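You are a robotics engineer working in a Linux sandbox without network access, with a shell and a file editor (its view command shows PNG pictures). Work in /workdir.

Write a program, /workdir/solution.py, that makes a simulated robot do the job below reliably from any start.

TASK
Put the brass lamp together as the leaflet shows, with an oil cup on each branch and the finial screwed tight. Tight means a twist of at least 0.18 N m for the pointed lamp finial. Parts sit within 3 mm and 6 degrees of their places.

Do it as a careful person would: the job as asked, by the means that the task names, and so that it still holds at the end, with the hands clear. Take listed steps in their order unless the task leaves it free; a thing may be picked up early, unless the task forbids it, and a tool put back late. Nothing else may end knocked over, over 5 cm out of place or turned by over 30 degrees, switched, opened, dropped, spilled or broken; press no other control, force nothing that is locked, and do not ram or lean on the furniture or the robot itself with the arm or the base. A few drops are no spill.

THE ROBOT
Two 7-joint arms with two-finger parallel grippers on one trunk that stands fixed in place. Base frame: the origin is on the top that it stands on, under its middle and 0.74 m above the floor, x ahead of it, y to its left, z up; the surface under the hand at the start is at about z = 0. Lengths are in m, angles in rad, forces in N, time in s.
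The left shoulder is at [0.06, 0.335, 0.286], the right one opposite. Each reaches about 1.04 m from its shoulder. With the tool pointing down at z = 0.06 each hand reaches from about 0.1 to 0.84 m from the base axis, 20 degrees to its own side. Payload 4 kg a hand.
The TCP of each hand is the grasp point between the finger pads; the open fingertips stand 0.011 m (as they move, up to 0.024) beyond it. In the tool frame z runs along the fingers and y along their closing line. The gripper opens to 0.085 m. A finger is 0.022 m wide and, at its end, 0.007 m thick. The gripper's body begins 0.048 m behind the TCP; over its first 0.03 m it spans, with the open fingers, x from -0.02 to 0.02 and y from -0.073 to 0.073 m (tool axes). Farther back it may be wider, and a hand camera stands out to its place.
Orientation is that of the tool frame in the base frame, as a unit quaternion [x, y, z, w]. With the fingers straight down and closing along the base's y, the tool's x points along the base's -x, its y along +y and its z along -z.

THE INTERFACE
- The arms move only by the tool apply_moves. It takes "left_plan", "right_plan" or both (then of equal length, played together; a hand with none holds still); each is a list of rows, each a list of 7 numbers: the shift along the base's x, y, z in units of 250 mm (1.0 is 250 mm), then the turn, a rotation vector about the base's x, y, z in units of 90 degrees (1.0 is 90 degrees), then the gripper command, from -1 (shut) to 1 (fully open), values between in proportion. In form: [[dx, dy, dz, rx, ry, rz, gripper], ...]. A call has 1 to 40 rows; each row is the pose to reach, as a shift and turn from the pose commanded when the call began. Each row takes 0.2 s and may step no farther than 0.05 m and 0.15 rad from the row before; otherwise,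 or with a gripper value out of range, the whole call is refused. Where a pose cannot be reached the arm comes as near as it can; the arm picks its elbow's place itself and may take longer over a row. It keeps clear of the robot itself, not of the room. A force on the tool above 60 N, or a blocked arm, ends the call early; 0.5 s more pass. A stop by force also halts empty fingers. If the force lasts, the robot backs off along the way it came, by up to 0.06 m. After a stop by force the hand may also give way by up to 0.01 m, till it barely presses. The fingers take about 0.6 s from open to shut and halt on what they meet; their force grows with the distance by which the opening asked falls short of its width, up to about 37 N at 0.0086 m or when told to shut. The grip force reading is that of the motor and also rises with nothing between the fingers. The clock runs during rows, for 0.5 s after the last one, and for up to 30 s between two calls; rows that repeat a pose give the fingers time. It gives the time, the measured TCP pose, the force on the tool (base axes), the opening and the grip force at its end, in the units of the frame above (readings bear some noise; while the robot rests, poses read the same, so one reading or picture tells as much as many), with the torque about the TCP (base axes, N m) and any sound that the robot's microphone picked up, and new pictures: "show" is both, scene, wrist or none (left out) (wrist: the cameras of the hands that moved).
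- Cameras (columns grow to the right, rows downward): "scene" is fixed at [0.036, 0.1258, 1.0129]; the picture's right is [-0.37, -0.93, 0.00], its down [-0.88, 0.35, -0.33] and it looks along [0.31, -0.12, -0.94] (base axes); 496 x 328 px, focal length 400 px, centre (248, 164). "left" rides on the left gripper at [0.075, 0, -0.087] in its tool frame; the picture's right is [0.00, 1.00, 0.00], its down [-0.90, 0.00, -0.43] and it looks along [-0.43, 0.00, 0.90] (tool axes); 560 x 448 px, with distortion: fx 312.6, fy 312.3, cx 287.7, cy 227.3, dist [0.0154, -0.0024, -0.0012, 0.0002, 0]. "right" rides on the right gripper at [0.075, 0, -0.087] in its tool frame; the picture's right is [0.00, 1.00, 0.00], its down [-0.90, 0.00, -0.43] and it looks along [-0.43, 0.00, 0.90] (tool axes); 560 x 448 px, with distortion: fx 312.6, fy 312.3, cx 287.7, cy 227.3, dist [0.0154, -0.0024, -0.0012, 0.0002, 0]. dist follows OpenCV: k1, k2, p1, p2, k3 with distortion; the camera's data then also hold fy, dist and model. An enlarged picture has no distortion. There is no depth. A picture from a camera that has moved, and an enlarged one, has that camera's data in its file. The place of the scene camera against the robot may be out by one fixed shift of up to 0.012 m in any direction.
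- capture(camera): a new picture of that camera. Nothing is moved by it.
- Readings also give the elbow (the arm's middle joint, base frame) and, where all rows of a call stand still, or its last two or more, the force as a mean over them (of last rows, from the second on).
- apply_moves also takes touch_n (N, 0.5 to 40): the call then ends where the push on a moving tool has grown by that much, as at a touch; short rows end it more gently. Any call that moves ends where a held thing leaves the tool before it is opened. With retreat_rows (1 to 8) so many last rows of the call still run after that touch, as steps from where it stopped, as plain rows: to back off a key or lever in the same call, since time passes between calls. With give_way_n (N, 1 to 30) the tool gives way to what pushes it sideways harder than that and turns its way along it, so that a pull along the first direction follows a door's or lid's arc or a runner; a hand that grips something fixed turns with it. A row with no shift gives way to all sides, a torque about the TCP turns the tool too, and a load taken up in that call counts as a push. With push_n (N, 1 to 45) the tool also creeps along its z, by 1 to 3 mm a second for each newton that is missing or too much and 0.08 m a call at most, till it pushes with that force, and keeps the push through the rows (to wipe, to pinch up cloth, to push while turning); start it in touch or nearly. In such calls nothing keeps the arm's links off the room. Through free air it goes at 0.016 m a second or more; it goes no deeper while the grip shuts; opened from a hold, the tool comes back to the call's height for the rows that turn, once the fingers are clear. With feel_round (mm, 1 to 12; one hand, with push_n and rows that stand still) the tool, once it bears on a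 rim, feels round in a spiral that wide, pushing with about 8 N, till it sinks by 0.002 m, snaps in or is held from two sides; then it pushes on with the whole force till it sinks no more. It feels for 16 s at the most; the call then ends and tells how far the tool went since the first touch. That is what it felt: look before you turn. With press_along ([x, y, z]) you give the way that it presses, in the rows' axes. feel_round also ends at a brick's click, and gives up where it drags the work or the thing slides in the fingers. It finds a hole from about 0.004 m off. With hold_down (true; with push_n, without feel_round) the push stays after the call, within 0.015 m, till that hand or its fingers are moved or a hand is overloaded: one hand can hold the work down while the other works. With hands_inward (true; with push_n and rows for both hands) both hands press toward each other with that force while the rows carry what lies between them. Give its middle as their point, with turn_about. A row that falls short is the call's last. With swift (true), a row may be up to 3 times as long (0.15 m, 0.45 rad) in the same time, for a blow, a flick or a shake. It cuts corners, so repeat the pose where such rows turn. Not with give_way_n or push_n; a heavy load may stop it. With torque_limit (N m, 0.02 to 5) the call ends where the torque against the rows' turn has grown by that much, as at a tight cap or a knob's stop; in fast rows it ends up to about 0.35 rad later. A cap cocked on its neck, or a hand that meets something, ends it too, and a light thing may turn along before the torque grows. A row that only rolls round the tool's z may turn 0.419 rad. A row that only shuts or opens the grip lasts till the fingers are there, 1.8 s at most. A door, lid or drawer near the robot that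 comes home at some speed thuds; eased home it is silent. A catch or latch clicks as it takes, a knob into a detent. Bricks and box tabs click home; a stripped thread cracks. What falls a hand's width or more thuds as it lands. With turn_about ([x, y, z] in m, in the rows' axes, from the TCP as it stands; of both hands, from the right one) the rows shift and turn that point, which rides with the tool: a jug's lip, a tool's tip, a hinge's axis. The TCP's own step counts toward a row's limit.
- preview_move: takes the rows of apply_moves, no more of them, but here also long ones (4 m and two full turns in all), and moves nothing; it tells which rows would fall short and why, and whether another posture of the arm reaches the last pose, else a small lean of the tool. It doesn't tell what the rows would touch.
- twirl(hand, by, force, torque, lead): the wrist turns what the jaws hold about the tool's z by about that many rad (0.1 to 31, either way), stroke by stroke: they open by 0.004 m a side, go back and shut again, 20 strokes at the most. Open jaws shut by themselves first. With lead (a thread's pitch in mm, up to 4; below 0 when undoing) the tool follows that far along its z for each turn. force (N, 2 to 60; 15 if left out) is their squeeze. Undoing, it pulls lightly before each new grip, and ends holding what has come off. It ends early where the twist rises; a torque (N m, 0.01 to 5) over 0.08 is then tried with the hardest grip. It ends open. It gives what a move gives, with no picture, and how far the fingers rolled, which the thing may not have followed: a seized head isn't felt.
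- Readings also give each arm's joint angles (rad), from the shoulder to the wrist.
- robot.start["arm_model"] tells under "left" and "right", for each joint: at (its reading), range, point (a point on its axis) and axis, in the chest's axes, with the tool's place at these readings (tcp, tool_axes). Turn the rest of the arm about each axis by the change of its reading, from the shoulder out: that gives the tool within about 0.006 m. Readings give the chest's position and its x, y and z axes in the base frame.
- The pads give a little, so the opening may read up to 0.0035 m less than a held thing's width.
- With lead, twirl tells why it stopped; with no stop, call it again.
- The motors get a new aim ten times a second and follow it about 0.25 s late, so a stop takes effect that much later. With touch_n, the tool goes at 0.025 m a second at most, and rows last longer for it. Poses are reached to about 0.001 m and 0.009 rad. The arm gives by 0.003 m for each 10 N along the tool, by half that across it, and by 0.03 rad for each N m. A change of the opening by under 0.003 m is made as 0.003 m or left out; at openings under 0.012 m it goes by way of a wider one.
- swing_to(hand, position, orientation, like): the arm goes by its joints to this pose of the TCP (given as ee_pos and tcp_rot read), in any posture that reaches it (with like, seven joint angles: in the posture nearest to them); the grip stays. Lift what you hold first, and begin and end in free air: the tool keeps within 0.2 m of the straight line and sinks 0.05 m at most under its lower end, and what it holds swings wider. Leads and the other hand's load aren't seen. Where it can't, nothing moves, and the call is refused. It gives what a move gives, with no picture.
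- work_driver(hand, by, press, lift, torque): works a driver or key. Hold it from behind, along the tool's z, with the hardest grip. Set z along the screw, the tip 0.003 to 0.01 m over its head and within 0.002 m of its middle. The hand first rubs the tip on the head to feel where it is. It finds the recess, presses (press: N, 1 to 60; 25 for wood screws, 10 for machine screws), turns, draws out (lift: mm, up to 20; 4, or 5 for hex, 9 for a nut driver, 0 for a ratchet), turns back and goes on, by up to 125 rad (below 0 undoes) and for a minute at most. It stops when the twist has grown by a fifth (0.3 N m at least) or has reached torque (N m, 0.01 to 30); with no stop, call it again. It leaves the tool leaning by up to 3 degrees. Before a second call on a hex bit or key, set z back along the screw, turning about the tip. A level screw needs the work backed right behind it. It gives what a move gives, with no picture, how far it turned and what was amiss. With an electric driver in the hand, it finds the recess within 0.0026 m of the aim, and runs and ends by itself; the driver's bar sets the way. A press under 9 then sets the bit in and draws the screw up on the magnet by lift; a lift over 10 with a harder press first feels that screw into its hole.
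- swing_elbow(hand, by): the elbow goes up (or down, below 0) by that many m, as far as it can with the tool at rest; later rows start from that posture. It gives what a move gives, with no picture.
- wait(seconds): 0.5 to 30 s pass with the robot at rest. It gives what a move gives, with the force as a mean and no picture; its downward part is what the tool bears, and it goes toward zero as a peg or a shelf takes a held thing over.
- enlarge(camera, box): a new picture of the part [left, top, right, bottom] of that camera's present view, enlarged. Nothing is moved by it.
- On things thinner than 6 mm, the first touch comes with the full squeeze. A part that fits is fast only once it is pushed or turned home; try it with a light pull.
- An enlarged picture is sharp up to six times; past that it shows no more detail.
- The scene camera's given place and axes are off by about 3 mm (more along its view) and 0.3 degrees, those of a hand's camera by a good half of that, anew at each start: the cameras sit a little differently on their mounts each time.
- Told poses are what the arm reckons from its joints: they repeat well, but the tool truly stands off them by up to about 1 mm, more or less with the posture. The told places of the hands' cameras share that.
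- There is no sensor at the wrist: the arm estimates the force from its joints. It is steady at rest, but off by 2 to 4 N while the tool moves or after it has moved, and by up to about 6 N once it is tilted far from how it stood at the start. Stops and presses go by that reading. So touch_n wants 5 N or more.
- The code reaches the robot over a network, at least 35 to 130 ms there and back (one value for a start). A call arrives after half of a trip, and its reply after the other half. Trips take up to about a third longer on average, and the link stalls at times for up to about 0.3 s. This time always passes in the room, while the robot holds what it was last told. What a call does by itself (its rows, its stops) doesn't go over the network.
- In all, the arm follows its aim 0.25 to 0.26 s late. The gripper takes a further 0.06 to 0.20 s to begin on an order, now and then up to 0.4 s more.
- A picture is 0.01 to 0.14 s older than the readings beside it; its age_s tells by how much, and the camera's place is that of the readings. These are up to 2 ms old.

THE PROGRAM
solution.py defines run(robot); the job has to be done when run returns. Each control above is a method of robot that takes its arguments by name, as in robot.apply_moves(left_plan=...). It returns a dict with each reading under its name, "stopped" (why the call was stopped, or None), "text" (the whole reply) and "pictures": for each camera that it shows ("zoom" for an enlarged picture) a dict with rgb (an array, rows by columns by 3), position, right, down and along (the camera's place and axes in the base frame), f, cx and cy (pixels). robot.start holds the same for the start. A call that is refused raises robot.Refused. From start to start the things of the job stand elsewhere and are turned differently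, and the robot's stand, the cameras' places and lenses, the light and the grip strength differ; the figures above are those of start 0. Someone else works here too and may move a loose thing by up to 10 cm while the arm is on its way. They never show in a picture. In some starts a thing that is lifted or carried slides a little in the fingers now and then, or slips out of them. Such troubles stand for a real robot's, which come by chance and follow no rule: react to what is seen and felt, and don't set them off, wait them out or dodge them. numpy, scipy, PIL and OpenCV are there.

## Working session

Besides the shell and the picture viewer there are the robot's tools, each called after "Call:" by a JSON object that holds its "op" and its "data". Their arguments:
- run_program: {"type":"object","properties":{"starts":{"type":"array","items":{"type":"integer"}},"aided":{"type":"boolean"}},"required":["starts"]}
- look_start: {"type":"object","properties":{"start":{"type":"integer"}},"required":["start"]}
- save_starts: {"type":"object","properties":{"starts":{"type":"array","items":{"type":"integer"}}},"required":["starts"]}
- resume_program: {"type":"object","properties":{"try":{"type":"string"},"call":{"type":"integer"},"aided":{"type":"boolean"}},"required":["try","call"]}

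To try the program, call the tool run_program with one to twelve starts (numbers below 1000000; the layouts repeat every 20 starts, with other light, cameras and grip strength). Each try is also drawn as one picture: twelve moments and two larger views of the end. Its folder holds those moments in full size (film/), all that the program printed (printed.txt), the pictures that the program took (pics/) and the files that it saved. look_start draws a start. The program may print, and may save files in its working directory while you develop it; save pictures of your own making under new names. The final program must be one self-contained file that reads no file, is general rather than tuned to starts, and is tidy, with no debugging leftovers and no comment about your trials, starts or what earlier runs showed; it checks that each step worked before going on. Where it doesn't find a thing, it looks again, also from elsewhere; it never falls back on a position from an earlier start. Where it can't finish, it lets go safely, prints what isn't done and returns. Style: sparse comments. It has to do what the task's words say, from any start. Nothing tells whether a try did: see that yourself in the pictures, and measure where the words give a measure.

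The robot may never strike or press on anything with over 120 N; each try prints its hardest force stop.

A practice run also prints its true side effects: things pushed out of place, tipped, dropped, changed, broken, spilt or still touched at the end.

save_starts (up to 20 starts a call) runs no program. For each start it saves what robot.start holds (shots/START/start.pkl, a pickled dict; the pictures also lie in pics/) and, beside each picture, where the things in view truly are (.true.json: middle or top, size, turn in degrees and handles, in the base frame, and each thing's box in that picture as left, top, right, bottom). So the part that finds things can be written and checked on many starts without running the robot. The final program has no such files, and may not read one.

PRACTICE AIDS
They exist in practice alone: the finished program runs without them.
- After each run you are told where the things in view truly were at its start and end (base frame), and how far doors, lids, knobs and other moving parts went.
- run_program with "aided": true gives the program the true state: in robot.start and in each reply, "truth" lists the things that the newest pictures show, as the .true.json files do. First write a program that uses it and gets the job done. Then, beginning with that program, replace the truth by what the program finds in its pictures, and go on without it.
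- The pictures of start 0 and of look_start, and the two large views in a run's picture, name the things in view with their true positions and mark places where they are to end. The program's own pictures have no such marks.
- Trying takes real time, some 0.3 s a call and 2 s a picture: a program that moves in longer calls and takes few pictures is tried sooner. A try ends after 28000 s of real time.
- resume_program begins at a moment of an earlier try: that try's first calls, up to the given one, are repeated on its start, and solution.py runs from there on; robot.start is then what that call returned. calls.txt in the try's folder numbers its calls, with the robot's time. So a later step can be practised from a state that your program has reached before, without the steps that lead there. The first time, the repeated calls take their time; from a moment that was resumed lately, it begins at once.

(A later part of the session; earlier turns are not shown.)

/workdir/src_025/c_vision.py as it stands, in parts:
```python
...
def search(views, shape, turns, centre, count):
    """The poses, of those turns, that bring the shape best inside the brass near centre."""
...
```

```bash
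cd /workdir && cat src/d_arm.py src/c_vision.py
```

```text
# ---------------------------------------------------------------- the arms

SHOULDER = {"left": np.array([0.06, 0.335, 0.286]), "right": np.array([0.06, -0.335, 0.286])}
SENSE = {"left": np.array([-1, 1, 1, 1, 1, 1, 1]), "right": np.array([1, 1, -1, 1, -1, 1, -1])}
UPPER, FORE, WRIST = 0.4208, 0.3143, 0.3095
LIMIT = np.array([3.054, 2.199, 3.054, 2.531, 3.054, 2.042, 3.054])
PARKED = np.array([-1.1, 0.2, 0, 1.4, 0, 1.54, 0])
SWIVELS = np.linspace(-1.0, 1.0, 11)
LENS = shift(0.075, 0, -0.0875) @ spin(Y, -25.5 * DEG) @ spin(Z, np.pi / 2)
WIDEST = 0.085
POSTS = np.array([[x, y, z] for x, y, top in [(0, 0, 1), *SHOULDER.values()]
                  for z in np.arange(0.02, top + 0.03, 0.03)])


def zyz(M):
    return np.stack([np.arctan2(M[..., 1, 2], M[..., 0, 2]), np.arccos(np.clip(M[..., 2, 2], -1, 1)),
                     np.arctan2(M[..., 2, 1], -M[..., 2, 0])], -1)


def flipped(angles):
    """The other three angles that give the same turn."""
    return (angles * [1, -1, 1] + [0, np.pi, 0]) % (2 * np.pi) - np.pi


def postures(hand, tools):
    """Joint angles [..., posture, joint] for each swivel of the elbow."""
    axes = tools[..., None, :3, :3]
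    reach = tools[..., None, :3, 3] - WRIST * axes[..., 2] - SHOULDER[hand]
    far = np.linalg.norm(reach, axis=-1, keepdims=True)
    u = reach / far
    up = unit(Z - u * u[..., 2:])
    out = up * np.cos(SWIVELS)[:, None] + np.cross(u, up) * np.sin(SWIVELS)[:, None]
    rise = np.arccos(np.clip((far ** 2 + UPPER ** 2 - FORE ** 2) / (2 * far * UPPER), -1, 1))
    bend = np.arccos(np.clip((far ** 2 - UPPER ** 2 - FORE ** 2) / (2 * UPPER * FORE), -1, 1))
    z, y = u * np.cos(rise) + out * np.sin(rise), np.cross(out, u)
    upper = np.stack([np.cross(y, z), y, z], -1)
    wrist = zyz(np.swapaxes(upper @ spin(Y, bend[..., 0])[..., :3, :3], -1, -2) @ (axes * [-1, -1, 1]))
    shoulder = zyz(upper)
    twisted = np.abs(shoulder[..., ::2]).sum(-1, keepdims=True) > np.pi
    shoulder = np.where(twisted, flipped(shoulder), shoulder)
    return np.concatenate([shoulder, np.broadcast_to(bend, twisted.shape), wrist], -1) * SENSE[hand]


def skeleton(hand, q):
    """Elbow, wrist and tool pose at these joint angles."""
    t = q * SENSE[hand]
    elbow = shift(*SHOULDER[hand]) @ spin(Z, t[..., 0]) @ spin(Y, t[..., 1]) @ spin(Z, t[..., 2]) @ shift(z=UPPER)
    wrist = elbow @ spin(Y, t[..., 3]) @ shift(z=FORE)
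    tool = wrist @ spin(Z, t[..., 4]) @ spin(Y, t[..., 5]) @ spin(Z, t[..., 6] + np.pi) @ shift(z=WRIST)
    return elbow[..., :3, 3], wrist[..., :3, 3], tool


def strain(q):
    """Cost of a posture: it grows near joint limits, singular bends and the trunk, and is infinite beyond."""
    room = np.concatenate([LIMIT - np.abs(q), 1.8 - q[..., :1], q[..., 3:4] - 0.35, q[..., 5:6] - 0.12], -1)
    cost = (np.maximum(1 - room / 0.4, 0) ** 2).sum(-1) + 0.3 * np.maximum(q[..., 1] - 1.2, 0)
    cost += 0.08 * (q[..., 0] ** 2 + q[..., 2] ** 2) + 0.02 * q[..., 4] ** 2
    return np.where(room.min(-1) > 0.06, cost, np.inf)


def path_postures(hand, paths):
    """For tool paths [..., step, 4, 4]: joint angles [..., step, posture, joint] and cost [..., posture]."""
    q = postures(hand, paths)
    cost = strain(q).max(-2) + 0.25 * np.abs(SWIVELS)
    jump = np.abs(np.diff(q, axis=-3)).max(-3, initial=0)
    return q, np.where(jump[..., 3:].max(-1) < 1.2, cost + 0.3 * jump[..., :3].max(-1), np.inf)


def arm_balls(hand, q):
    """Centres of balls of about 5 cm radius that fill the arm, from the shoulder to the gripper."""
    elbow, wrist, tool = skeleton(hand, q)
    joints = [np.broadcast_to(SHOULDER[hand], elbow.shape), elbow, wrist, carry(tool, -0.17 * Z[None])[..., 0, :]]
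    return np.stack([a + (b - a) * s for a, b, n in zip(joints, joints[1:], (9, 7, 4))
                     for s in np.arange(1, n + 1) / n], -2)


def fingertip(gap):
    """How far the fingertips stand beyond the TCP."""
    return np.sqrt(0.05715 ** 2 - (gap / 2 - 0.0053) ** 2) - 0.0327


def gripper_boxes(gap):
    """Boxes (x0, x1, y0, y1, z0, z1) in the tool frame; the first four are the fingers."""
    g, tip = gap / 2 / MM, fingertip(gap) / MM
    sided = [(11, g, g + 6.5, tip - 38, tip), (8.5, g + 6, g + 12.5, tip - 45, tip - 6.5),
             (15, g, g + 32, tip - 56, tip - 39), (20, 0.4 * g, 50 + 0.6 * g, -50, tip - 56)]
    boxes = [(-x, x, *sorted((s * y0, s * y1)), z0, z1) for x, y0, y1, z0, z1 in sided for s in (1, -1)]
    return MM * np.array(boxes + [(-20, 20, -63 - g / 4, 63 + g / 4, -97, -48), (-38, 38, -38, 38, -150, -96),
                                  (-56, -30, -17, 17, -120, -80), (36, 101, -17, 17, -126, -82),
                                  (-45, 82, -50, 50, -180, -142)])


@functools.lru_cache(maxsize=200)
def gripper_shape(gap):
    return Shape(*(box(*b) for b in gripper_boxes(gap)[:9] / MM), spacing=50)


def pad_shape(gap):
    """The finger pads of the open gripper, in the axes of its camera."""
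    line = np.array([(x, z if z > 0 else -26.6) for x, z in rounded(11, 10.85, 4.8)[[*range(10), 10, 19]]])
    pieces = []
    for side, layer in itertools.product((1, -1), ((0, 1.55), (1.55, 6.58))):
        near, far = sorted(side * (gap / 2 / MM + y) for y in layer)
        points, faces = loft([np.c_[line[:, 0] * size, np.full(len(line), y), line[:, 1] * size]
                              for size, y in ((0, far), (1, far), (1, near), (0, near))])
        pieces.append((carry(inverse(LENS), points * MM) / MM, faces))
    return Shape(*pieces)


@functools.lru_cache(maxsize=200)
def gripper_cloud(gap, spacing):
    clouds = []
    for b in gripper_boxes(gap):
        ticks = [np.linspace(a, c, int((c - a) / spacing) + 2) for a, c in b.reshape(3, 2)]
        grid = np.stack(np.meshgrid(*ticks), -1).reshape(-1, 3)
        clouds.append(grid[((grid == b[::2]) | (grid == b[1::2])).any(1)])
    return np.vstack(clouds)


def gripper_room(tools, gap, cloud):
    """The gripper's least distance from the cloud over these tool poses, up to 15 mm."""
    solid = gripper_boxes(gap)
    corners = np.array([[0, 0, 0, 0, 0, -2.5], [2.5, -2.5, 0, 0, 0, 0]]) * MM
    solid = np.r_[solid[:2] + corners[0], solid[:2] + corners[1], solid[2:]]
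    low, high, room = solid[:, ::2], solid[:, 1::2], 0.015
    for back in inverse(np.reshape(tools, (-1, 4, 4))):
        local = carry(back, cloud)
        local = local[((local > low.min(0) - room) & (local < high.max(0) + room)).all(1)]
        for a, b in zip(low, high):
            out = np.maximum(a - local, local - b)
            out = out[out.max(1, initial=-1) < room]
            room = (np.linalg.norm(np.maximum(out, 0), axis=1) + np.minimum(out.max(1), 0)).min(initial=room)
        if room < 0:
            break
    return room


def gripper_height(tools, gap):
    """Height of the gripper's lowest point, with the fingertips' round corners."""
    solid = gripper_boxes(gap)
    solid[:2] += np.array([1, -1, 0, 0, 0, -1]) * 0.004
    low = carry(tools, (solid[:, ::2] + solid[:, 1::2]) / 2)[..., 2]
    low -= np.abs(tools[..., 2, :3]) @ (solid[:, 1::2] - solid[:, ::2]).T / 2
    low[..., :2] -= 0.004 * np.hypot(tools[..., 2, 0], tools[..., 2, 2])[..., None]
    return low.min(-1)


def between(A, B, share):
    """Poses on the straight way from A to B."""
    step = np.multiply.outer(share, difference(A, B))
    T = A @ turn(step[..., 3:])
    return moved(T, step[..., :3] @ A[:3, :3].T)


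class Robot:
    """The robot's controls in terms of tool poses."""

    def __init__(self, link):
        self.link, self.reading = link, link.start
        self.opening = {h: min(self.gap(h), WIDEST) for h in HANDS}
        self.mount = {h: LENS for h in HANDS}
        self.lens = link.start["pictures"]
        self.aim = {h: self.tool(h) for h in HANDS}   # best guess of the pose last commanded

    def tool(self, hand):
        T = shift(*self.reading[hand + "_ee_pos"])
        T[:3, :3] = Rotation.from_quat(self.reading[hand + "_tcp_rot"]).as_matrix()
        return T

    def joints(self, hand):
        return np.array(self.reading[hand + "_joint angles"])

    def gap(self, hand):
        return self.reading[hand + "_finger_gap"]

    def force(self, hand):
        return np.array(self.reading[hand + "_ft_force"])

    def call(self, control, **arguments):
        try:
            self.reading = getattr(self.link, control)(**arguments)
        except self.link.Refused as refusal:
            raise Setback(f"{control} was refused: {refusal}") from None
        if "hand" in arguments:
            self.aim[arguments["hand"]] = self.tool(arguments["hand"])
        return self.reading["stopped"] and self.reading["stopped"].split(";")[0].split(": ")[-1]

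    def move(self, hand, *goals, opening=None, stride=0.04, rest=0, **options):
        """Goes straight through the goals. Returns why the call was stopped, or None."""
        if opening is not None:
            self.opening[hand] = min(opening, WIDEST)
        last, poses = self.aim[hand], []
        for goal in goals or [last]:
            step = difference(last, goal)
            count = int(max(np.linalg.norm(step[:3]) / stride, np.linalg.norm(step[3:]) / 0.13)) + 1
            poses += list(between(last, goal, np.arange(1, count + 1) / count))
            last = goal
        poses += [last] * rest
        while poses:
            start, batch, poses = self.aim[hand], poses[:20], poses[20:]
            rows = [[*((T[:3, 3] - start[:3, 3]) / 0.25),
                     *(Rotation.from_matrix(T[:3, :3] @ start[:3, :3].T).as_rotvec() / (np.pi / 2)),
                     2 * self.opening[hand] / WIDEST - 1] for T in batch]
            stopped = self.call("apply_moves", **{hand + "_plan": np.array(rows).tolist()}, **options)
            astray = stopped or apart(batch[-1], self.tool(hand))[0] > 0.004
            self.aim[hand] = between(batch[-1], self.tool(hand), 1.0 if astray else 0.5 * bool(goals))
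            if stopped:
                return stopped
        return None

    def go(self, hand, *goals, **options):
        stopped = self.move(hand, *goals, **options)
        trace("miss", difference(goals[-1], self.tool(hand)) * [1e3, 1e3, 1e3, 57, 57, 57])
        if stopped or (apart(self.tool(hand), goals[-1]) > (0.004, 0.04)).any():
            raise Setback(f"the {hand} hand fell short of its goal ({stopped})")

    def hit(self, hand, goal):
        """Goes to the goal as exactly as the arm can."""
        for _ in range(4):
            self.go(hand, goal, rest=1)
            if apart(self.tool(hand), goal)[0] < 0.4 * MM:
                break

    def grip(self, hand, opening):
        self.move(hand, opening=opening, rest=2)
        return self.gap(hand)

    def swing(self, hand, q):
        """Goes to these joint angles in pieces short enough to stay on the straight way there."""
        start = self.joints(hand)
        way = np.linspace(start, q, int(np.abs(q - start).max() / 0.8) + 2)
        for before, piece in zip(way, way[1:]):
            poses = skeleton(hand, np.linspace(before, piece, 5)[1:])[2]
            try:
                stopped = self.call("swing_to", hand=hand, position=poses[-1, :3, 3].tolist(), like=piece.tolist(),
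                                    orientation=Rotation.from_matrix(poses[-1, :3, :3]).as_quat().tolist())
            except Setback:
                stopped = self.go(hand, *poses, stride=0.025)
            if stopped:
                raise Setback(f"the {hand} arm was stopped on its way ({stopped})")

    def enlarge(self, hand, frame=None):
        frame = (0, 0, *self.lens[hand]["rgb"].shape[1::-1]) if frame is None else frame
        picture = self.link.enlarge(camera=hand, box=[int(v) for v in frame])["pictures"]["zoom"]
        near = [h for h in HANDS if np.linalg.norm(self.tool(h)[:3, 3] - self.tool(hand)[:3, 3]) < 0.45]
        own, other = (arm_balls(h, self.joints(h)) for h in (hand, OTHER[hand]))
        return View(picture, self.tool(hand) @ self.mount[hand],
                    [(gripper_shape(round(self.gap(h), 4)), self.tool(h)) for h in near], np.r_[POSTS, own[:-4], other])

    def look(self, hand, points, margin=0.008):
        """An enlarged picture of the points."""
        p, lens = carry(inverse(self.tool(hand) @ self.mount[hand]), points), self.lens[hand]
        size = np.array(lens["rgb"].shape[1::-1])
        pixels = p[:, :2] / np.maximum(p[:, 2:], 0.01) * lens["f"] + [lens["cx"], lens["cy"]]
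        pad = margin * lens["f"] / max(p[:, 2].mean(), 0.05)
        low, high = np.clip([pixels.min(0) - pad, pixels.max(0) + pad], 0, size)
        half = size / 2 * np.clip(((high - low) / size).max(), 1 / 6, 1)
        centre = np.clip((low + high) / 2, half, size - half)
        return self.enlarge(hand, [*(centre - half), *(centre + half)])

    def calibrate(self, hand):
        """Finds how the camera sits on its mount from the edges of its own open finger pads."""
        corners = np.array([[11, 42, 11], [-11, 42, 11], [11, 49, -27], [-11, 42, -15]]) * MM
        views = [self.look(hand, carry(self.tool(hand), corners * [1, side, 1]), 0.004) for side in (1, -1)]
        for view in views:
            view.camera, view.hiding, view.balls = np.eye(4), [], []
        pads, stages = pad_shape(self.gap(hand)), [("colour", reach) for reach in (3, 2, 1.2, 0.8, 0.5, 0.3)]
        pose, score = likeliest(fit(views, pads, np.eye(4), spread([1.5, 1.5, 3], 0.2, 0.2), stages,
                                    start=shift(*offset), drift=0)
                                for offset in MM * combinations([-1.5, 1.5], [-1.5, 1.5], [-3, 0, 3]))
        log("calibrate", hand, score, difference(np.eye(4), inverse(pose)) * 1000)
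        if score < 0.45:
            raise Setback(f"the {hand} camera does not see its fingers")
        self.mount[hand] = LENS @ inverse(pose)

# ---------------------------------------------------------------- pictures

LIMB = 0.05
BALL = 1.1 * LIMB * unit(np.random.default_rng(0).normal(size=(120, 3)))


class View:
    """An undistorted picture. `hiding` holds the grippers as (shape, pose), `balls` the rest of the robot."""

    def __init__(self, picture, camera, hiding=(), balls=()):
        self.camera, self.hiding, self.balls, self.rgb = camera, list(hiding), balls, picture["rgb"]
        self.f, self.centre = picture["f"], np.array([picture["cx"], picture["cy"]]) - 0.5
        self.size = np.array(self.rgb.shape[1::-1])
        self.cache = {}

    def project(self, points):
        p = carry(inverse(self.camera), points)
        return p[..., :2] / np.maximum(p[..., 2:], 0.005) * self.f + self.centre, p[..., 2]

    def inside(self, pixels, border=0):
        return ((pixels >= border) & (pixels <= self.size - 1 - border)).all(-1)

    def brass(self):
        """0 to 1 for each pixel: yellow beyond the wood's brown, or a glint next to that."""
        if "brass" not in self.cache:
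            rgb = cv2.GaussianBlur(self.rgb.astype(np.float32), (0, 0), 0.9)
            r, g, b = np.log(rgb + 8).transpose(2, 0, 1)
            value = np.clip((1.9 * g - 0.9 * r - b - 0.15) / 0.3, 0, 1)
            glint = (rgb[..., 0] > 235) & (rgb[..., 1] > 215)
            labels, count = ndimage.label(glint)
            touching = np.bincount(labels[ndimage.binary_dilation(value > 0.5, iterations=2)], minlength=count + 1)
            value[glint & (touching[labels] > 0)] = 1
            self.cache["brass"] = value
        return self.cache["brass"]

    def slopes(self, kind, blur):
        image = self.brass()[..., None] if kind == "brass" else np.sqrt(self.rgb / np.float32(255))
        image = cv2.GaussianBlur(image, (0, 0), blur)
        return [cv2.Sobel(image, -1, *d, ksize=3) * np.float32(blur / 3.2) for d in ((1, 0), (0, 1))]

    def cover(self, things):
        mask = np.zeros(self.size[::-1], np.uint8)
        for shape, pose in things:
            for corners in (self.triangles(shape, pose)[0] * 16).astype(np.int32):
                cv2.fillConvexPoly(mask, corners, 1, shift=4)
        return mask > 0

    def range(self):
        """For each pixel, how far the view is free of the robot itself: without and with its grippers."""
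        if "range" not in self.cache:
            free = np.full(self.size[::-1], 9, np.float32)
            for centre in sorted(self.balls, key=lambda c: -np.linalg.norm(c - self.camera[:3, 3])):
                pixels, depth = self.project(centre + BALL)
                if depth.min() > 0.01:
                    cv2.fillConvexPoly(free, cv2.convexHull(pixels.astype(np.int32)), float(depth.mean()))
            grippers = ndimage.binary_dilation(self.cover(self.hiding), iterations=4)
            self.cache["range"] = free, np.where(grippers, 0, free)
        return self.cache["range"]

    def values(self, image, points, grippers=True):
        """The image at these points of the room, and whether each is in sight."""
        pixels, depth = self.project(points)
        column, row = np.clip(np.round(pixels), 0, self.size - 1).astype(int).T
        return image[row, column], self.inside(pixels, 3) & (depth < self.range()[grippers][row, column])

    def triangles(self, shape, pose):
        pixels, depth = self.project(carry(pose, shape.points))
        faces = shape.faces[shape.facing(carry(inverse(pose), self.camera[:3, 3]))]
        faces = faces[(depth[faces] > 0.01).all(1)]
        return pixels[faces], depth[faces]

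    def hidden(self, points, things, slack=1.2 * MM):
        pixels, depth = self.project(points)
        hidden = np.zeros(len(points), bool)
        for shape, pose in things:
            corners, far = self.triangles(shape, pose)
            low, high = corners.min(1), corners.max(1)
            near = ((high > pixels.min(0)) & (low < pixels.max(0))).all(1)
            corners, far, low, high = corners[near], far[near], low[near], high[near]
            i, t = np.nonzero((pixels[:, :1] >= low[:, 0]) & (pixels[:, :1] <= high[:, 0])
                              & (pixels[:, 1:] >= low[:, 1]) & (pixels[:, 1:] <= high[:, 1]))
            d = corners[t] - pixels[i, None]
            e, g = np.roll(d, -1, 1), np.roll(d, -2, 1)
            share = e[..., 0] * g[..., 1] - e[..., 1] * g[..., 0]
            share /= share.sum(1, keepdims=True) + 1e-12
            behind = (share / far[t]).sum(1) * (depth[i] - slack) > 1
            hidden[i[behind & (share > 1e-4).all(1)]] = True
        return hidden

    def outline(self, shape, pose, around, count=300):
        """Visible points on contours and creases, with the outward normal in the picture."""
        front = shape.facing(carry(inverse(pose), self.camera[:3, 3]))[shape.sides]
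        contour = front[:, 0] != front[:, 1]
        chosen = contour | (shape.sharp & front.all(1))
        ends = shape.points[shape.edges[chosen]]
        pixels = self.project(carry(pose, ends))[0]
        length = np.linalg.norm(pixels[:, 1] - pixels[:, 0], axis=1) * self.inside(pixels, -self.size[0]).all(1)
        total = np.cumsum(length)
        marks = (np.arange(2 * count) + 0.5) * total[-1] / (2 * count)
        i = np.searchsorted(total, marks)
        part = ((total[i] - marks) / np.maximum(length[i], 1e-9))[:, None]
        local = ends[i, 0] * part + ends[i, 1] * (1 - part)
        points = carry(pose, local)
        at = self.project(points)[0]
        normal = unit(pixels[i, 1] - pixels[i, 0])[:, ::-1] * [1, -1]
        out = self.project(carry(pose, local + shape.normals[shape.sides[chosen][i]].sum(1) * 1e-4))[0] - at
        normal *= np.where((out * normal).sum(1) < 0, -1, 1)[:, None]
        seen = self.values(self.rgb, points, False)[1] & ~self.hidden(points, [(shape, pose), *around, *self.hiding])
        return local[seen], normal[seen], contour[chosen][i][seen]

    def edges_near(self, at, normal, reach, kind):
        """The strongest edges along each normal: offsets in pixels and confidences."""
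        step = max(reach / 12, 0.75)
        offsets = np.arange(-14, 15) * step
        grid = at[:, None] + offsets[:, None] * normal[:, None]
        blur = 2 ** (round(2 * np.log2(max(step, 1))) / 2)
        gx, gy = (sample(slope, grid).reshape(*grid.shape[:2], -1) for slope in self.slopes(kind, blur))
        nx, ny = normal.T[:, :, None, None]
        across, along = gx * nx + gy * ny, np.linalg.norm(gy * nx - gx * ny, axis=2)
        power = -0.4 * across[..., 0] if kind == "brass" else np.linalg.norm(across, axis=2)
        a, b, c = power[:, :-2], power[:, 1:-1], power[:, 2:]
        sure = np.maximum(b - (0.4 if kind == "brass" else 1.5) * along[:, 1:-1] - 0.015, 0) * ((b > a) & (b >= c))
        where = offsets[1:-1] + step * np.clip(0.5 * (a - c) / np.minimum(a - 2 * b + c, -1e-9), -0.5, 0.5)
        best = np.argsort(-sure, axis=1)[:, :4]
        sure = np.take_along_axis(sure, best, 1)
        return np.take_along_axis(where, best, 1), sure / (sure + 0.08)


WIDE = (("brass", 10), ("brass", 6), ("brass", 3), ("colour", 2.5), ("colour", 1.5), ("colour", 1))
COARSE = (("brass", 9), ("brass", 5), ("colour", 4), ("colour", 2.5))
NEAR = (("colour", 3), ("colour", 2), ("colour", 1.2), ("colour", 0.8))


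def spread(xyz, tilt, yaw):
    """Standard deviations of a pose in its own axes, from mm and degrees."""
    return np.r_[np.broadcast_to(xyz, 3) * MM, np.broadcast_to(tilt, 2) * DEG, yaw * DEG]


def measure(view, shape, pose, kind, reach, around):
    """Edges near the model's outline, in m at the model, and how a change of pose moves that outline."""
    local, normal, contour = view.outline(shape, pose, around)
    if kind == "brass":
        local, normal = local[contour], normal[contour]
    if len(local) < 8:
        return None
    at, depth = view.project(carry(pose, local))
    scale = depth / view.f
    offsets, sure = view.edges_near(at, normal, reach / scale.mean(), kind)
    pull = np.c_[normal, -(normal * (at - view.centre)).sum(1) / view.f] @ view.camera[:3, :3].T
    own = pull @ pose[:3, :3]
    return offsets * scale[:, None], sure, np.c_[own, np.cross(local, own)], pull


def settle(offsets, sure, slope, start, sigma, reach):
    """Robust Gauss-Newton step; `start` is the present departure from the prior with spread sigma."""
    step = np.zeros(len(sigma))
    for width in reach * np.array([0.6, 0.5, 0.4, 0.3, 0.25, 0.2, 0.2]):
        like = sure * np.exp(-0.5 * ((offsets - (slope @ step)[:, None]) / width) ** 2)
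        like /= like.sum(1, keepdims=True) + 0.15
        weight = 0.1 / width ** 2
        normal = weight * slope.T @ (slope * like.sum(1)[:, None]) + np.diag(sigma ** -2.0)
        step = np.linalg.solve(normal, weight * slope.T @ (like * offsets).sum(1) - start / sigma ** 2)
    return step


def fit(views, shape, guess, sigma, stages=WIDE, around=(), start=None, drift=0.003):
    """Fits the shape's edges to the views, each of which may be off by `drift` times its distance.

    Returns the pose and the share of its outline that is borne out.
    """
    pose, score = guess if start is None else start, 0.0
    slack = drift * np.array([np.linalg.norm(view.camera[:3, 3] - carry(pose, shape.middle)) for view in views]) + 1e-6
    sigma, shifts = np.r_[sigma, np.repeat(slack, 3)], np.zeros((len(views), 3))
    for kind, reach in stages:
        found = [measure(view, shape, moved(pose, off), kind, reach * MM, around) for view, off in zip(views, shifts)]
        found = [(*m[:2], np.c_[m[2], np.kron(np.eye(len(views))[k], m[3])]) for k, m in enumerate(found) if m]
        if not found:
            return pose, 0.0
        offsets, sure, slope = map(np.vstack, zip(*found))
        step = settle(offsets, sure, slope, np.r_[difference(guess, pose), shifts.ravel()], sigma, reach * MM)
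        pose, shifts = nudged(pose, step[:6]), shifts + step[6:].reshape(-1, 3)
        miss = (offsets - (slope @ step)[:, None]) / max(0.35 * reach * MM, 0.4 * MM)
        score = (np.minimum(2 * sure, 1) * np.exp(-0.5 * miss ** 2)).max(1).mean()
    return pose, score


def sample(image, pixels):
    grid = pixels.reshape(-1, pixels.shape[-2], 2).astype(np.float32)
    values = cv2.remap(image, grid, None, cv2.INTER_LINEAR, borderMode=cv2.BORDER_REPLICATE)
    return values.reshape(pixels.shape[:-1] + image.shape[2:])


def search(views, shape, turns, centre, count):
    """The poses, of those turns, that bring the shape best inside the brass near centre."""
    marks = shape.landmarks(50)
    arms = carry(turns, marks - marks.mean(0))
    centres, fields = np.tile(centre, (len(turns), 1)), []
    for view in views:
        far = ndimage.distance_transform_edt(view.brass() < 0.5).astype(np.float32)
        far = cv2.GaussianBlur(far, (0, 0), 2)
        fields.append(np.dstack([far, *np.gradient(far)[::-1]]))
    for damping in (12, 6, 3, 2, 2, 2):
        normal, push, cost = damping * np.eye(3), 0, 0
        for view, field in zip(views, fields):
            pixels, depth = view.project(arms + centres[:, None])
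            values = sample(field, pixels) * view.inside(pixels)[..., None]
            far = values[..., 0] * depth / view.f
            slope = values[..., 1:] @ view.camera[:3, :2].T
            normal = normal + np.swapaxes(slope, 1, 2) @ slope
            push = push + (slope * far[..., None]).sum(1)
            cost = cost + np.minimum(far, 0.006).mean(1)
        centres = centres - np.linalg.solve(normal, push[..., None])[..., 0]
    poses = moved(turns @ shift(*-marks.mean(0)), centres)
    chosen = []
    for i in np.argsort(cost)[:200]:
        if len(chosen) < count and all(np.linalg.norm(difference(p, poses[i])[3:]) > 0.45 for p in chosen):
            chosen.append(poses[i])
    return chosen


def likeness(views, shape, pose, around=()):
    """How well the shape's silhouette matches the brass: 1 when it is full of it and none lies around."""
    total = []
    for view in views:
        depth = view.project(pose[None, :3, 3])[1][0]
        cover, free = view.cover([(shape, pose)]), view.range()[1] > depth
        ring = ~cover & (cv2.distanceTransform((~cover).astype(np.uint8), cv2.DIST_L2, 3) < 0.004 * view.f / depth)
        ring &= free & ~view.cover([thing for thing in around if "tray" not in thing.name])
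        if (cover & free).sum() > 50 and ring.any():
            total.append(view.brass()[cover & free].mean() - view.brass()[ring].mean())
    return np.mean(total) if total else 0.0
```

```bash
cd /workdir && cat src/g_bench.py; cat dev/replay.py; cat tmp/r36.py; cat dev/ed.py
```

```text
# ---------------------------------------------------------------- the bench: what is where, and getting about

ORDER = ["thick stem", "hub", *["branch"] * 5, *["cup"] * 5, "slim stem", "bowl", "finial"]
SEAT = {"thick stem": 36, "hub": 92, "slim stem": 112, "bowl": 162, "finial": 182}   # mm above the foot's sole
FIRST_DEPTH = 0.66   # how far ahead the hands go before the wall has been seen
SPOTS = {"left": [(0.42, 0.27), (0.42, 0.08), (0.26, 0.08), (0.28, 0.27), (0.26, 0.46), (0.42, 0.46)],
         "right": [(0.42, -0.31), (0.42, -0.1), (0.26, -0.1), (0.28, -0.31), (0.26, -0.52), (0.42, -0.52)]}


class Bench:
    def __init__(self, link):
        self.robot = Robot(link)
        self.trays, self.lamp, self.loose, self.wall = [], [], [], None
        self.held = {}        # hand: (thing, its pose in the tool frame)
        self.failures = []    # (hand, grasp's width, place) of takings that went wrong
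        self.stale = True     # whether things may lie elsewhere than known
        self.surveys = 0
        self.setbacks = 0     # since the last step that was done

    def whim(self, count):
        """Random costs, so that a plan that has failed is not simply repeated."""
        return DICE.uniform(0, min(0.5 * self.setbacks, 3), count)

    def failed_on(self, thing):
        return [(hand, width) for hand, width, place in self.failures if np.linalg.norm(place - thing.middle()) < 0.02]

    def missing(self):
        return list((collections.Counter(ORDER) - collections.Counter(thing.name for thing in self.lamp)).elements())

    def fitted(self, name):
        return [thing for thing in self.lamp if thing.name == name]

    def seats(self, name):
        """Where parts of that kind go: (what carries it, its pose on that)."""
        if name == "branch":
            slots = spin(Z, np.arange(0, 360, 72) * DEG) @ shift(SLOT, 0, 20 * MM)
            return [(hub, slot) for hub in self.fitted("hub") for slot in slots]
        if name == "cup":
            return [(branch, shift(*DISC)) for branch in self.fitted("branch")]
        return [(self.lamp[0], shift(z=SEAT[name] * MM))]

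    def free_seats(self, name):
        return [(carrier, offset) for carrier, offset in self.seats(name)
                if all(apart(thing.pose, carrier.pose @ offset)[0] > 0.015 for thing in self.fitted(name))]

    def seat_of(self, thing):
        seats = [carrier.pose @ offset for carrier, offset in self.seats(thing.name)]
        return min(seats, key=lambda seat: apart(seat, thing.pose)[0])

    def sits(self, thing):
        """Whether the part's pose is that of a seat; the finial may still stand high on its thread."""
        off = inverse(self.seat_of(thing)) @ thing.pose
        off[2, 3] -= np.clip(off[2, 3], 0, THREAD * (thing.name == "finial"))
        return np.linalg.norm(off[:3, 3]) < 0.005 and lean(off) < 6 * DEG

    def admit(self, thing):
        """Counts the part to the lamp, on the nearest seat and with its own play there."""
        seat = self.seat_of(thing)
        play = inverse(seat) @ thing.pose
        keep = {"cup": [1, 1, 0], "finial": [0, 0, 1]}.get(thing.name, [0, 0, 0])
        thing.pose = seat @ shift(*play[:3, 3] * keep) @ spin(Z, heading(play))
        thing.pose = thing.pose @ SAG if thing.name == "branch" else thing.pose
        self.lamp += [thing] * (thing not in self.lamp)

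    def near(self, thing):
        return [other for other in self.trays + self.lamp + self.loose if other is not thing
                and np.linalg.norm(other.middle() - thing.middle()) < other.shape.radius + thing.shape.radius + 0.05]

    def off_axis(self, thing):
        return np.linalg.norm((thing.middle() - self.lamp[0].middle())[:2])

    def floor(self, points):
        height = np.zeros(len(points))
        for shape, pose in self.trays:
            height[(np.abs(carry(inverse(pose), points)) < shape.points.max(0))[:, :2].all(1)] = TRAY_FLOOR
        return height

    def load(self, hand):
        """What the hand holds, at its present pose."""
        thing, inside = self.held[hand]
        thing.pose = self.robot.tool(hand) @ inside
        return thing

    def bulk(self, hand, spacing=0.025, without=None):
        """Points on the gripper and on what it holds, in the tool frame."""
        points = gripper_cloud(round(self.robot.gap(hand), 3), spacing)
        if hand in self.held and self.load(hand) is not without:
            points = np.r_[points, carry(self.held[hand][1], self.load(hand).shape.landmarks(40))]
        return points

    def space(self, hand, without=None, alone=False):
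        """The hand's surroundings, with the other arm where it is or, if `alone`, parked."""
        if self.wall is None:
            space = Space(hand, np.zeros((1, 3)), HEADROOM, FIRST_DEPTH)
        else:
            clouds = [self.wall] + [tray.cloud()[tray.cloud()[:, 2] > TRAY_FLOOR + MM] for tray in self.trays]
            clouds += [thing.cloud() for thing in self.lamp + self.loose if thing is not without]
            space = Space(hand, np.vstack(clouds), 0, max(self.wall[:, 0].max(), FIRST_DEPTH))
        other = OTHER[hand]
        if alone:
            return space.beside(PARKED, np.zeros((0, 3)))
        return space.beside(self.robot.joints(other), carry(self.robot.tool(other), self.bulk(other, 0.007, without)))

    def swing(self, hand, goal):
        for q in self.space(hand).route(self.robot.joints(hand), goal, self.bulk(hand)):
            self.robot.swing(hand, q)

    def travel(self, plan):
        """Brings the hand to the start of a planned path, in the posture planned."""
        self.swing(plan.hand, plan.joints[0])
        self.robot.go(plan.hand, plan.path[0], rest=1)

    def reach(self, hand, tools, costs=0):
        """Brings the hand to one of these poses in free air."""
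        space = self.space(hand)
        costs = costs + squeeze(space.hand_room(tools, self.bulk(hand)), 0.01, 0.04) + 0.3 * self.whim(len(tools))
        plan = space.choose(tools[:, None], costs, [[self.robot.gap(hand)]] * len(tools), self.robot.joints(hand))
        if plan is None:
            raise Setback(f"the {hand} hand cannot get there")
        self.travel(plan)

    def park(self, hand):
        q = self.robot.joints(hand)
        if np.abs(q - PARKED)[:6].max() > 0.25:
            self.swing(hand, np.r_[PARKED[:6], np.clip(q[6], -2.5, 2.5)])

    def overlook(self, hand, x, y):
        """Brings the camera high over this spot, looking down and back toward the robot."""
        yaws, tilts = combinations([180, 160, 200, 135, 225], [-5, -15, 5]).T
        tools = pointing(yaws * DEG, tilts * DEG)
        self.park(OTHER[hand])
        self.reach(hand, moved(tools, [x, y, 0.44] - carry(tools, LENS[None, :3, 3])[:, 0]),
                   np.abs(yaws - 180) / 40 + np.abs(tilts + 5) / 15)

    def look(self, hand, points, margin=0.008, at=None):
        """An enlarged picture of the points. What the hands hold counts as in the way, unless it is looked `at`."""
        view = self.robot.look(hand, points, margin)
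        view.hiding += [tuple(self.load(h)) for h in self.held if self.load(h) is not at]
        return view

    def calibrate(self):
        for hand in HANDS:
            self.robot.go(hand, moved(self.robot.tool(hand), (0.36 - self.robot.tool(hand)[2, 3]) * Z), opening=WIDEST)
        for hand in HANDS:
            for attempt in itertools.count():
                try:
                    self.robot.calibrate(hand)
                    break
                except Setback:
                    if attempt == 3:
                        raise
                    self.overlook(hand, *SPOTS[hand][attempt + 1])

    def survey(self):
        """Finds the trays, the leaflet, the lamp and the parts that are loose; each time from other places."""
        robot, stops = self.robot, []
        offset = 0.04 * np.array([np.sin(2.4 * self.surveys), np.sin(1.3 * self.surveys)])
        self.surveys += 1
        for hand in HANDS:
            robot.grip(hand, WIDEST)
            for spot in SPOTS[hand] + offset:
                with contextlib.suppress(Setback):
                    self.overlook(hand, *spot)
                    stops.append((hand, spot, robot.enlarge(hand)))
        views = [view for _, _, view in stops]
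        self.lamp = find_lamp(views, self.lamp or [Thing("foot", np.eye(4))])
        self.trays = find_trays(views)
        earlier, self.loose = self.loose, []
        if self.wall is None:
            self.wall = find_leaflet(views, self.lamp[0].pose[:3, 3], self.surveys < 3)
        else:
            self.inspect()
        clumps = find_clumps(views, self.lamp, self.wall)
        zooms = [[] for _ in clumps]
        for hand, spot, view in stops[::-1]:
            wanted = [k for k, clump in enumerate(clumps) if view in showing(views, clump.mean(0), 3)]
            with contextlib.suppress(Setback):
                if wanted:
                    self.overlook(hand, *spot)
                for k in wanted:
                    zooms[k].append(robot.look(hand, np.r_[clumps[k] * [1, 1, 0], clumps[k] + 0.02 * Z], 0.02))
        dump("survey", views, clumps, zooms)
        lacking = collections.Counter(self.missing())
        found = self.loose + name_clumps(clumps, zooms, list(lacking), self.trays + self.lamp + self.loose, earlier)
        self.loose = [thing for name in lacking for thing in [t for t in found if t.name == name][:lacking[name]]]
        self.stale = False

    def follow_lamp(self, views, around=()):
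        """Brings the lamp's pose up to date from these views."""
        foot = self.lamp[0].pose
        pose, score = fit(views, joined(self.lamp, foot), upright(foot), spread([3, 3, 1], 0.15, 3),
                          [("colour", reach) for reach in (6, 4, 2.5, 1.5, 1)], around)
        log("lamp", score, difference(foot, pose) * [1e3, 1e3, 1e3, 57, 57, 57])
        dump("lamp", views, [(joined(self.lamp, foot), pose)])
        if score < 0.4:
            self.stale = True
            raise Setback("the lamp is not where it was")
        for thing in self.lamp:
            thing.pose = pose @ inverse(foot) @ thing.pose

    def locate(self, thing, views, sigma, drift=0.003):
        """The pose of a part of the lamp, and the share of its outline that the views bear out."""
        pose, score = fit(views, thing.shape, thing.pose, sigma, NEAR, self.near(thing), drift=drift)
        log("locate", thing.name, score, difference(thing.pose, pose) * [1e3, 1e3, 1e3, 57, 57, 57])
        dump("locate", views, [(thing.shape, pose, self.near(thing))])
        return pose, score

    def inspect(self):
        """Looks round the lamp: gives up parts that have left their seats, and admits parts found on one."""
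        foot, views = self.lamp[0].pose, []
        hand = "left" if foot[1, 3] > 0 else "right"
        self.robot.grip(hand, WIDEST)
        for offset in [(0.06, 0.08), (0.1, 0), (0.06, -0.08), (0.02, 0)]:
            self.overlook(hand, *foot[:2, 3] + offset)
            views.append(self.look(hand, carry(foot @ spin(Z, np.arange(8.0)), np.array([[0.11, 0, 0.15]]))[:, 0]))
        self.follow_lamp(views)
        for thing in self.fitted("cup") + self.fitted("branch"):
            thing.pose, score = self.locate(thing, views, spread(2, 2, 3))
            if score > 0.35 and self.sits(thing):
                self.admit(thing)
            else:
                self.lamp.remove(thing)
                self.loose += [thing] * (score > 0.55)
        for name in self.missing():
            variants = {"hub": spin(Z, np.arange(0, 72, 12) * DEG), "branch": [SAG],
                        "finial": [np.eye(4), shift(z=THREAD)]}
            things = [Thing(name, carrier.pose @ offset @ variant)
                      for carrier, offset in self.free_seats(name) for variant in variants.get(name, [np.eye(4)])]
            pose, score = likeliest(self.locate(thing, views, spread(2, 2, 6)) for thing in things)
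            if score < 0.55 or not self.sits(Thing(name, pose)):
                break
            self.admit(Thing(name, pose))
"""replays the pictures of a final run through Job.feel"""
import sys,json,glob; sys.path.insert(0,'/workdir/dev')
import core
from dbg import *
class Pics:
    def __init__(s,run):
        d=f'/workdir/runs/{run}'; s.E=[int(l.split()[0]) for l in open(d+'/calls.txt') if 'enlarge' in l]
        s.fs=sorted(glob.glob(d+'/pics/*_zoom.png'),key=lambda f:int(f.split('/')[-1].split('_')[0]))
    def pic(s,n):
        f=s.fs[s.E.index(n)]; j=json.load(open(f[:-3]+'json')); T=shift(*j['position']); T[:3,:3]=Rotation.from_matrix(np.c_[j['right'],j['down'],j['along']]).as_matrix()
        return dict(rgb=cv2.imread(f)[:,:,::-1].copy(),**j),T@inverse(LENS)
class RR(Robot):
    def __init__(s,P): s.P=P; s.mount={h:LENS for h in HANDS}; s.g=0.0851; s.n=3; s.q=[]
    def tool(s,h): return s.P.pic(s.n)[1]
    def gap(s,h): return s.g
    def look(s,h,*a):
        n=s.q.pop(0) if len(s.q)>1 else s.q[0]; p,T=s.P.pic(n)
        return View(p,T@s.mount[h],[(gripper_shape(round(s.g,4)),T)],POSTS[:1])
def make(run,hand,foot,hubyaw,branches,lampviews):
    r=RR(Pics(run))
    for h,q in zip(HANDS,([3,4],[5,6])): r.q=q; r.n=q[0]; r.calibrate(h)
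    j=Job.__new__(Job); j.robot=r; j.trays=[]; j.loose=[]; j.held={}; j.stale=False
    F=shift(*foot); j.lamp=[Thing('foot',F),Thing('thick stem',F@shift(z=.036)),Thing('hub',F@shift(z=.092)@spin(Z,hubyaw*DEG))]
    j.lamp+=[Thing('branch',F@spin(Z,a*DEG)@shift(SLOT,0,.112)@SAG) for a in branches]
    r.g=0.01; vs=[]
    for n in lampviews: r.q=[n]; vs.append(r.look(hand))
    j.follow_lamp(vs); return j
def first(j,hand,n):
    r=j.robot; r.n=n; r.q=[n]; v=r.look(hand); T=r.tool(hand); sh=SHAPES['branch']
    c=[fit([v],sh,T@inverse(g.tool),spread(2,4,4),NEAR,(),drift=0) for g in grasps_for('branch') if g.fits]
    p,s=max(c,key=lambda x:(x[1]-.3)*len(v.outline(sh,x[0],())[0])); j.held[hand]=Thing('branch',p),inverse(T)@p; print('first',round(s,2),show(inverse(j.held[hand][1])))
def feel(j,hand,ns,least=0):
    r=j.robot; r.n=ns[0]; r.q=list(ns); j.feel(hand,least)
import sys; sys.path.insert(0,'/workdir/dev')
from replay import *
ims=[]
def fm(x): return f'{x:.2f}' if isinstance(x,float) else str(x.round(1)) if isinstance(x,np.ndarray) else str(x)
core.log=lambda *a: print(*map(fm,a))
j=make('025_start36','right',(0.343,0.072,0),14,[14,86,158],[568,571])
def dump(name,views,things):
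    t=j.held['right'][0]; print('    visible',len(views[0].outline(t.shape,things[0][1],j.near(t))[0]),'z',round(things[0][1][2,3]*1e3,1)); ims.append(draw(views[0],[(*things[0],j.near(t))]))
core.dump=dump
first(j,'right',574)
for n in (574,577,585,588,600,603,610,613,616,625,628,636): print(n,end=' '); feel(j,'right',[n,n+1])
grid(ims[:8],4,sc=0.55)
def sub(f,a,b,n=1):
    f='/workdir/src/'+f+'.py'; s=open(f).read(); assert s.count(a)>=1,(f,a); assert n==0 or s.count(a)==n,(f,a,s.count(a)); open(f,'w').write(s.replace(a,b))
def span(f,a,b,new):
    f='/workdir/src/'+f+'.py'; s=open(f).read(); i=s.index(a); j=s.index(b,i) if b else len(s); open(f,'w').write(s[:i]+new+s[j:])
```

```bash
cd /workdir && time python tmp/r36.py; cat runs/025_start36/printed.txt; echo; cat runs/025_start38/printed.txt; echo; cat runs/024_start30/printed.txt
```

```text
calibrate left 0.81 [ 0.8  0.2 -2.6 -1.4 -0.3 -2.7]
calibrate right 0.83 [-0.4 -0.4  1.4  1.1  0.5  4.6]
lamp 0.69 [-0.3 -0.3  0.7 -0.1 -0.   1.2]
first 0.66 [ 4.93  0.53 29.4 ] ypr [ 179.7    0.3 -179.2]
574 feel branch 0.01 0.66 [ 0.1 -0.  -0.1  0.  -0.   0. ]
    visible 240 z 243.4
577 feel branch 0.01 0.64 [-0.   0.   0.  -0.8 -0.  -0.3]
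    visible 138 z 140.2
585 feel branch 0.01 0.76 [ 0.2  0.4  0.1 -1.   0.2  1.7]
    visible 11 z 113.7
588 feel branch 0.01 0.70 [-0.3 -0.  -0.   1.4 -0.1 -1.9]
    visible 94 z 135.8
600 feel branch 0.01 0.68 [ 0.1 -0.3 -0.1  0.6 -0.   0.6]
    visible 243 z 240.3
603 feel branch 0.01 0.70 [-0.1  0.1  0.1 -0.3 -0.  -0.3]
    visible 134 z 138.0
610 feel branch 0.01 0.63 [ 0.1  0.  -0.1 -0.6 -0.  -0.2]
    visible 79 z 133.0
613 feel branch 0.01 0.63 [-0.1 -0.1  0.1  0.1  0.1  0.3]
    visible 115 z 138.3
616 feel branch 0.01 0.63 [ 0.  -0.2 -0.   0.2 -0.   0.1]
    visible 122 z 137.7
625 feel branch 0.01 0.40 [-22.5   2.2   3.9   4.6  30.   -1.4]
    visible 86 z 117.4
628 feel branch 0.01 0.46 [ 8.2 -1.4 -9.7 -2.9  0.8  0.9]
    visible 73 z 111.9
636 feel branch 0.01 0.67 [ 14.2  -1.   17.   -1.9 -28.2  -0.5]
    visible 248 z 120.3
Setback: the left hand fell short of its goal (the held thing left the tool).
Setback: the hub has slipped out of the left hand.
Setback: the branch has slid in the fingers.
Setback: the branch has slid in the fingers.
Setback: the right hand fell short of its goal (None).
Setback: the branch cannot be fitted with this grip.
Setback: the right hand fell short of its goal (the held thing left the tool).
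Setback: the cup has slipped out of the right hand.
Setback: the right hand fell short of its goal (the held thing left the tool).
Setback: the finial has slipped out of the right hand.
The lamp is together and the finial is tight.

Setback: the lamp is not where it was.
Setback: the right hand fell short of its goal (the held thing left the tool).
Setback: the branch has slipped out of the right hand.
Setback: the branch cannot be fitted with this grip.
Setback: the left arm was stopped on its way (the held thing left the tool).
Setback: the branch has slipped out of the left hand.
Setback: the left arm was stopped on its way (the held thing left the tool).
Setback: the branch has slipped out of the left hand.
Setback: the branch has slid in the fingers.
Setback: the right hand fell short of its goal (None).
Setback: the branch has slid in the fingers.
Setback: the branch cannot be fitted with this grip.
Setback: the cup has slid in the fingers.
Setback: the finial cannot be fitted with this grip.
The lamp is together and the finial is tight.

Setback: the left arm was stopped on its way (the held thing left the tool).
Setback: the branch has slipped out of the left hand.
Setback: the branch does not go on.
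Setback: the branch has slid in the fingers.
Setback: the branch cannot be fitted with this grip.
Setback: the part has slid in the fingers.
Setback: the fingers missed the branch.
Setback: the branch has slipped out of the left hand.
Setback: the left hand fell short of its goal (the held thing left the tool).
Setback: the branch has slipped out of the left hand.
Setback: the left hand fell short of its goal (the held thing left the tool).
Setback: the branch has slipped out of the left hand.
Setback: the left hand fell short of its goal (the held thing left the tool).
Setback: the branch has slipped out of the left hand.
Setback: the branch cannot be fitted with this grip.
Setback: the fingers missed the branch.
Setback: the right arm was stopped on its way (the held thing left the tool).
Setback: the branch has slipped out of the right hand.
Setback: the branch cannot be fitted with this grip.
The lamp is together and the finial is tight.
real	0m14.101s
user	0m14.188s
sys	0m0.104s
```

```bash
cd /workdir && sed -n '565,645p' runs/025_start36/calls.txt | cut -c1-260
```

```text
565 680.8 s swing_to
566 681.8 s apply_moves
567 682.7 s apply_moves
568 682.8 s enlarge
569 682.8 s enlarge
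570 684.0 s apply_moves
571 684.0 s enlarge
572 684.0 s enlarge
573 685.5 s apply_moves
574 685.5 s enlarge
575 685.6 s enlarge
576 687.8 s apply_moves
577 687.8 s enlarge
578 687.9 s enlarge
579 689.0 s enlarge
580 690.1 s apply_moves
581 691.1 s apply_moves
582 692.0 s apply_moves
583 693.0 s apply_moves
584 694.7 s apply_moves
585 694.8 s enlarge
586 694.8 s enlarge
587 697.1 s apply_moves
588 697.2 s enlarge
589 697.2 s enlarge
590 700.2 s apply_moves
591 701.4 s swing_to
592 702.3 s apply_moves
593 703.3 s apply_moves
594 703.3 s enlarge
595 703.4 s enlarge
596 704.5 s apply_moves
597 704.5 s enlarge
598 704.6 s enlarge
599 706.0 s apply_moves
600 706.1 s enlarge
601 706.2 s enlarge
602 708.5 s apply_moves
603 708.5 s enlarge
604 708.6 s enlarge
605 710.0 s enlarge
606 711.1 s apply_moves
607 712.0 s apply_moves
608 713.1 s apply_moves
609 714.2 s apply_moves
610 714.2 s enlarge
611 714.3 s enlarge
612 716.5 s apply_moves
613 716.5 s enlarge
614 716.6 s enlarge
615 718.8 s apply_moves
616 718.9 s enlarge
617 719.0 s enlarge
618 720.3 s enlarge
619 721.4 s apply_moves
620 722.3 s apply_moves
621 723.3 s apply_moves
622 724.2 s apply_moves
623 726.1 s apply_moves
624 727.1 s apply_moves
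625 727.1 s enlarge
626 727.2 s enlarge
627 729.3 s apply_moves
628 729.4 s enlarge
629 729.5 s enlarge
630 732.8 s apply_moves
631 737.0 s swing_to
632 739.8 s swing_to
633 742.6 s swing_to
634 743.8 s swing_to
635 744.8 s apply_moves
636 744.8 s enlarge
637 744.9 s enlarge
638 747.8 s apply_moves
639 749.1 s apply_moves
640 752.1 s swing_to
641 753.0 s apply_moves
642 753.1 s enlarge
643 754.4 s apply_moves
644 757.0 s apply_moves
645 758.5 s apply_moves
```

```bash
cd /workdir && python - <<'E'
import glob,re,numpy as np
for f in sorted(glob.glob('runs/02[0-3]_*/printed.txt')+glob.glob('runs/01[5-9]_*/printed.txt')):
    L=open(f).read().splitlines()
    for i,l in enumerate(L):
        if ' feel ' in ' '+l:
            m=re.search(r'feel (.*?) ([\d.]+) ([\d.]+) \[(.*)\]',l)
            if not m: continue
            d=np.array(m[4].split(),float)
            if np.linalg.norm(d[:3])>3.5 or np.linalg.norm(d[3:5])>7 or float(m[3])<0.5: print(f.split('/')[1],l[:110],'|',L[i-1][:40],'|',L[i+1][:60] if i+1<len(L) else '')
E
```

```text
(no output)
```

```bash
cd /workdir && ls runs | cut -d_ -f1 | uniq -c | tr '\n' ' '; grep -h feel runs/023_start23/printed.txt | head -5; cat dev/driver.py
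```

```text
      1 002       1 003       1 004       1 005       1 006       1 007       6 008       1 009       1 010       1 011       1 012       1 013       1 014       2 015       1 016       1 017       1 018       1 019       6 020       6 021       8 022       8 023       8 024       8 025 import sys; sys.path.insert(0,'/workdir/dev')
from run import full
def run(link): full(link)
```

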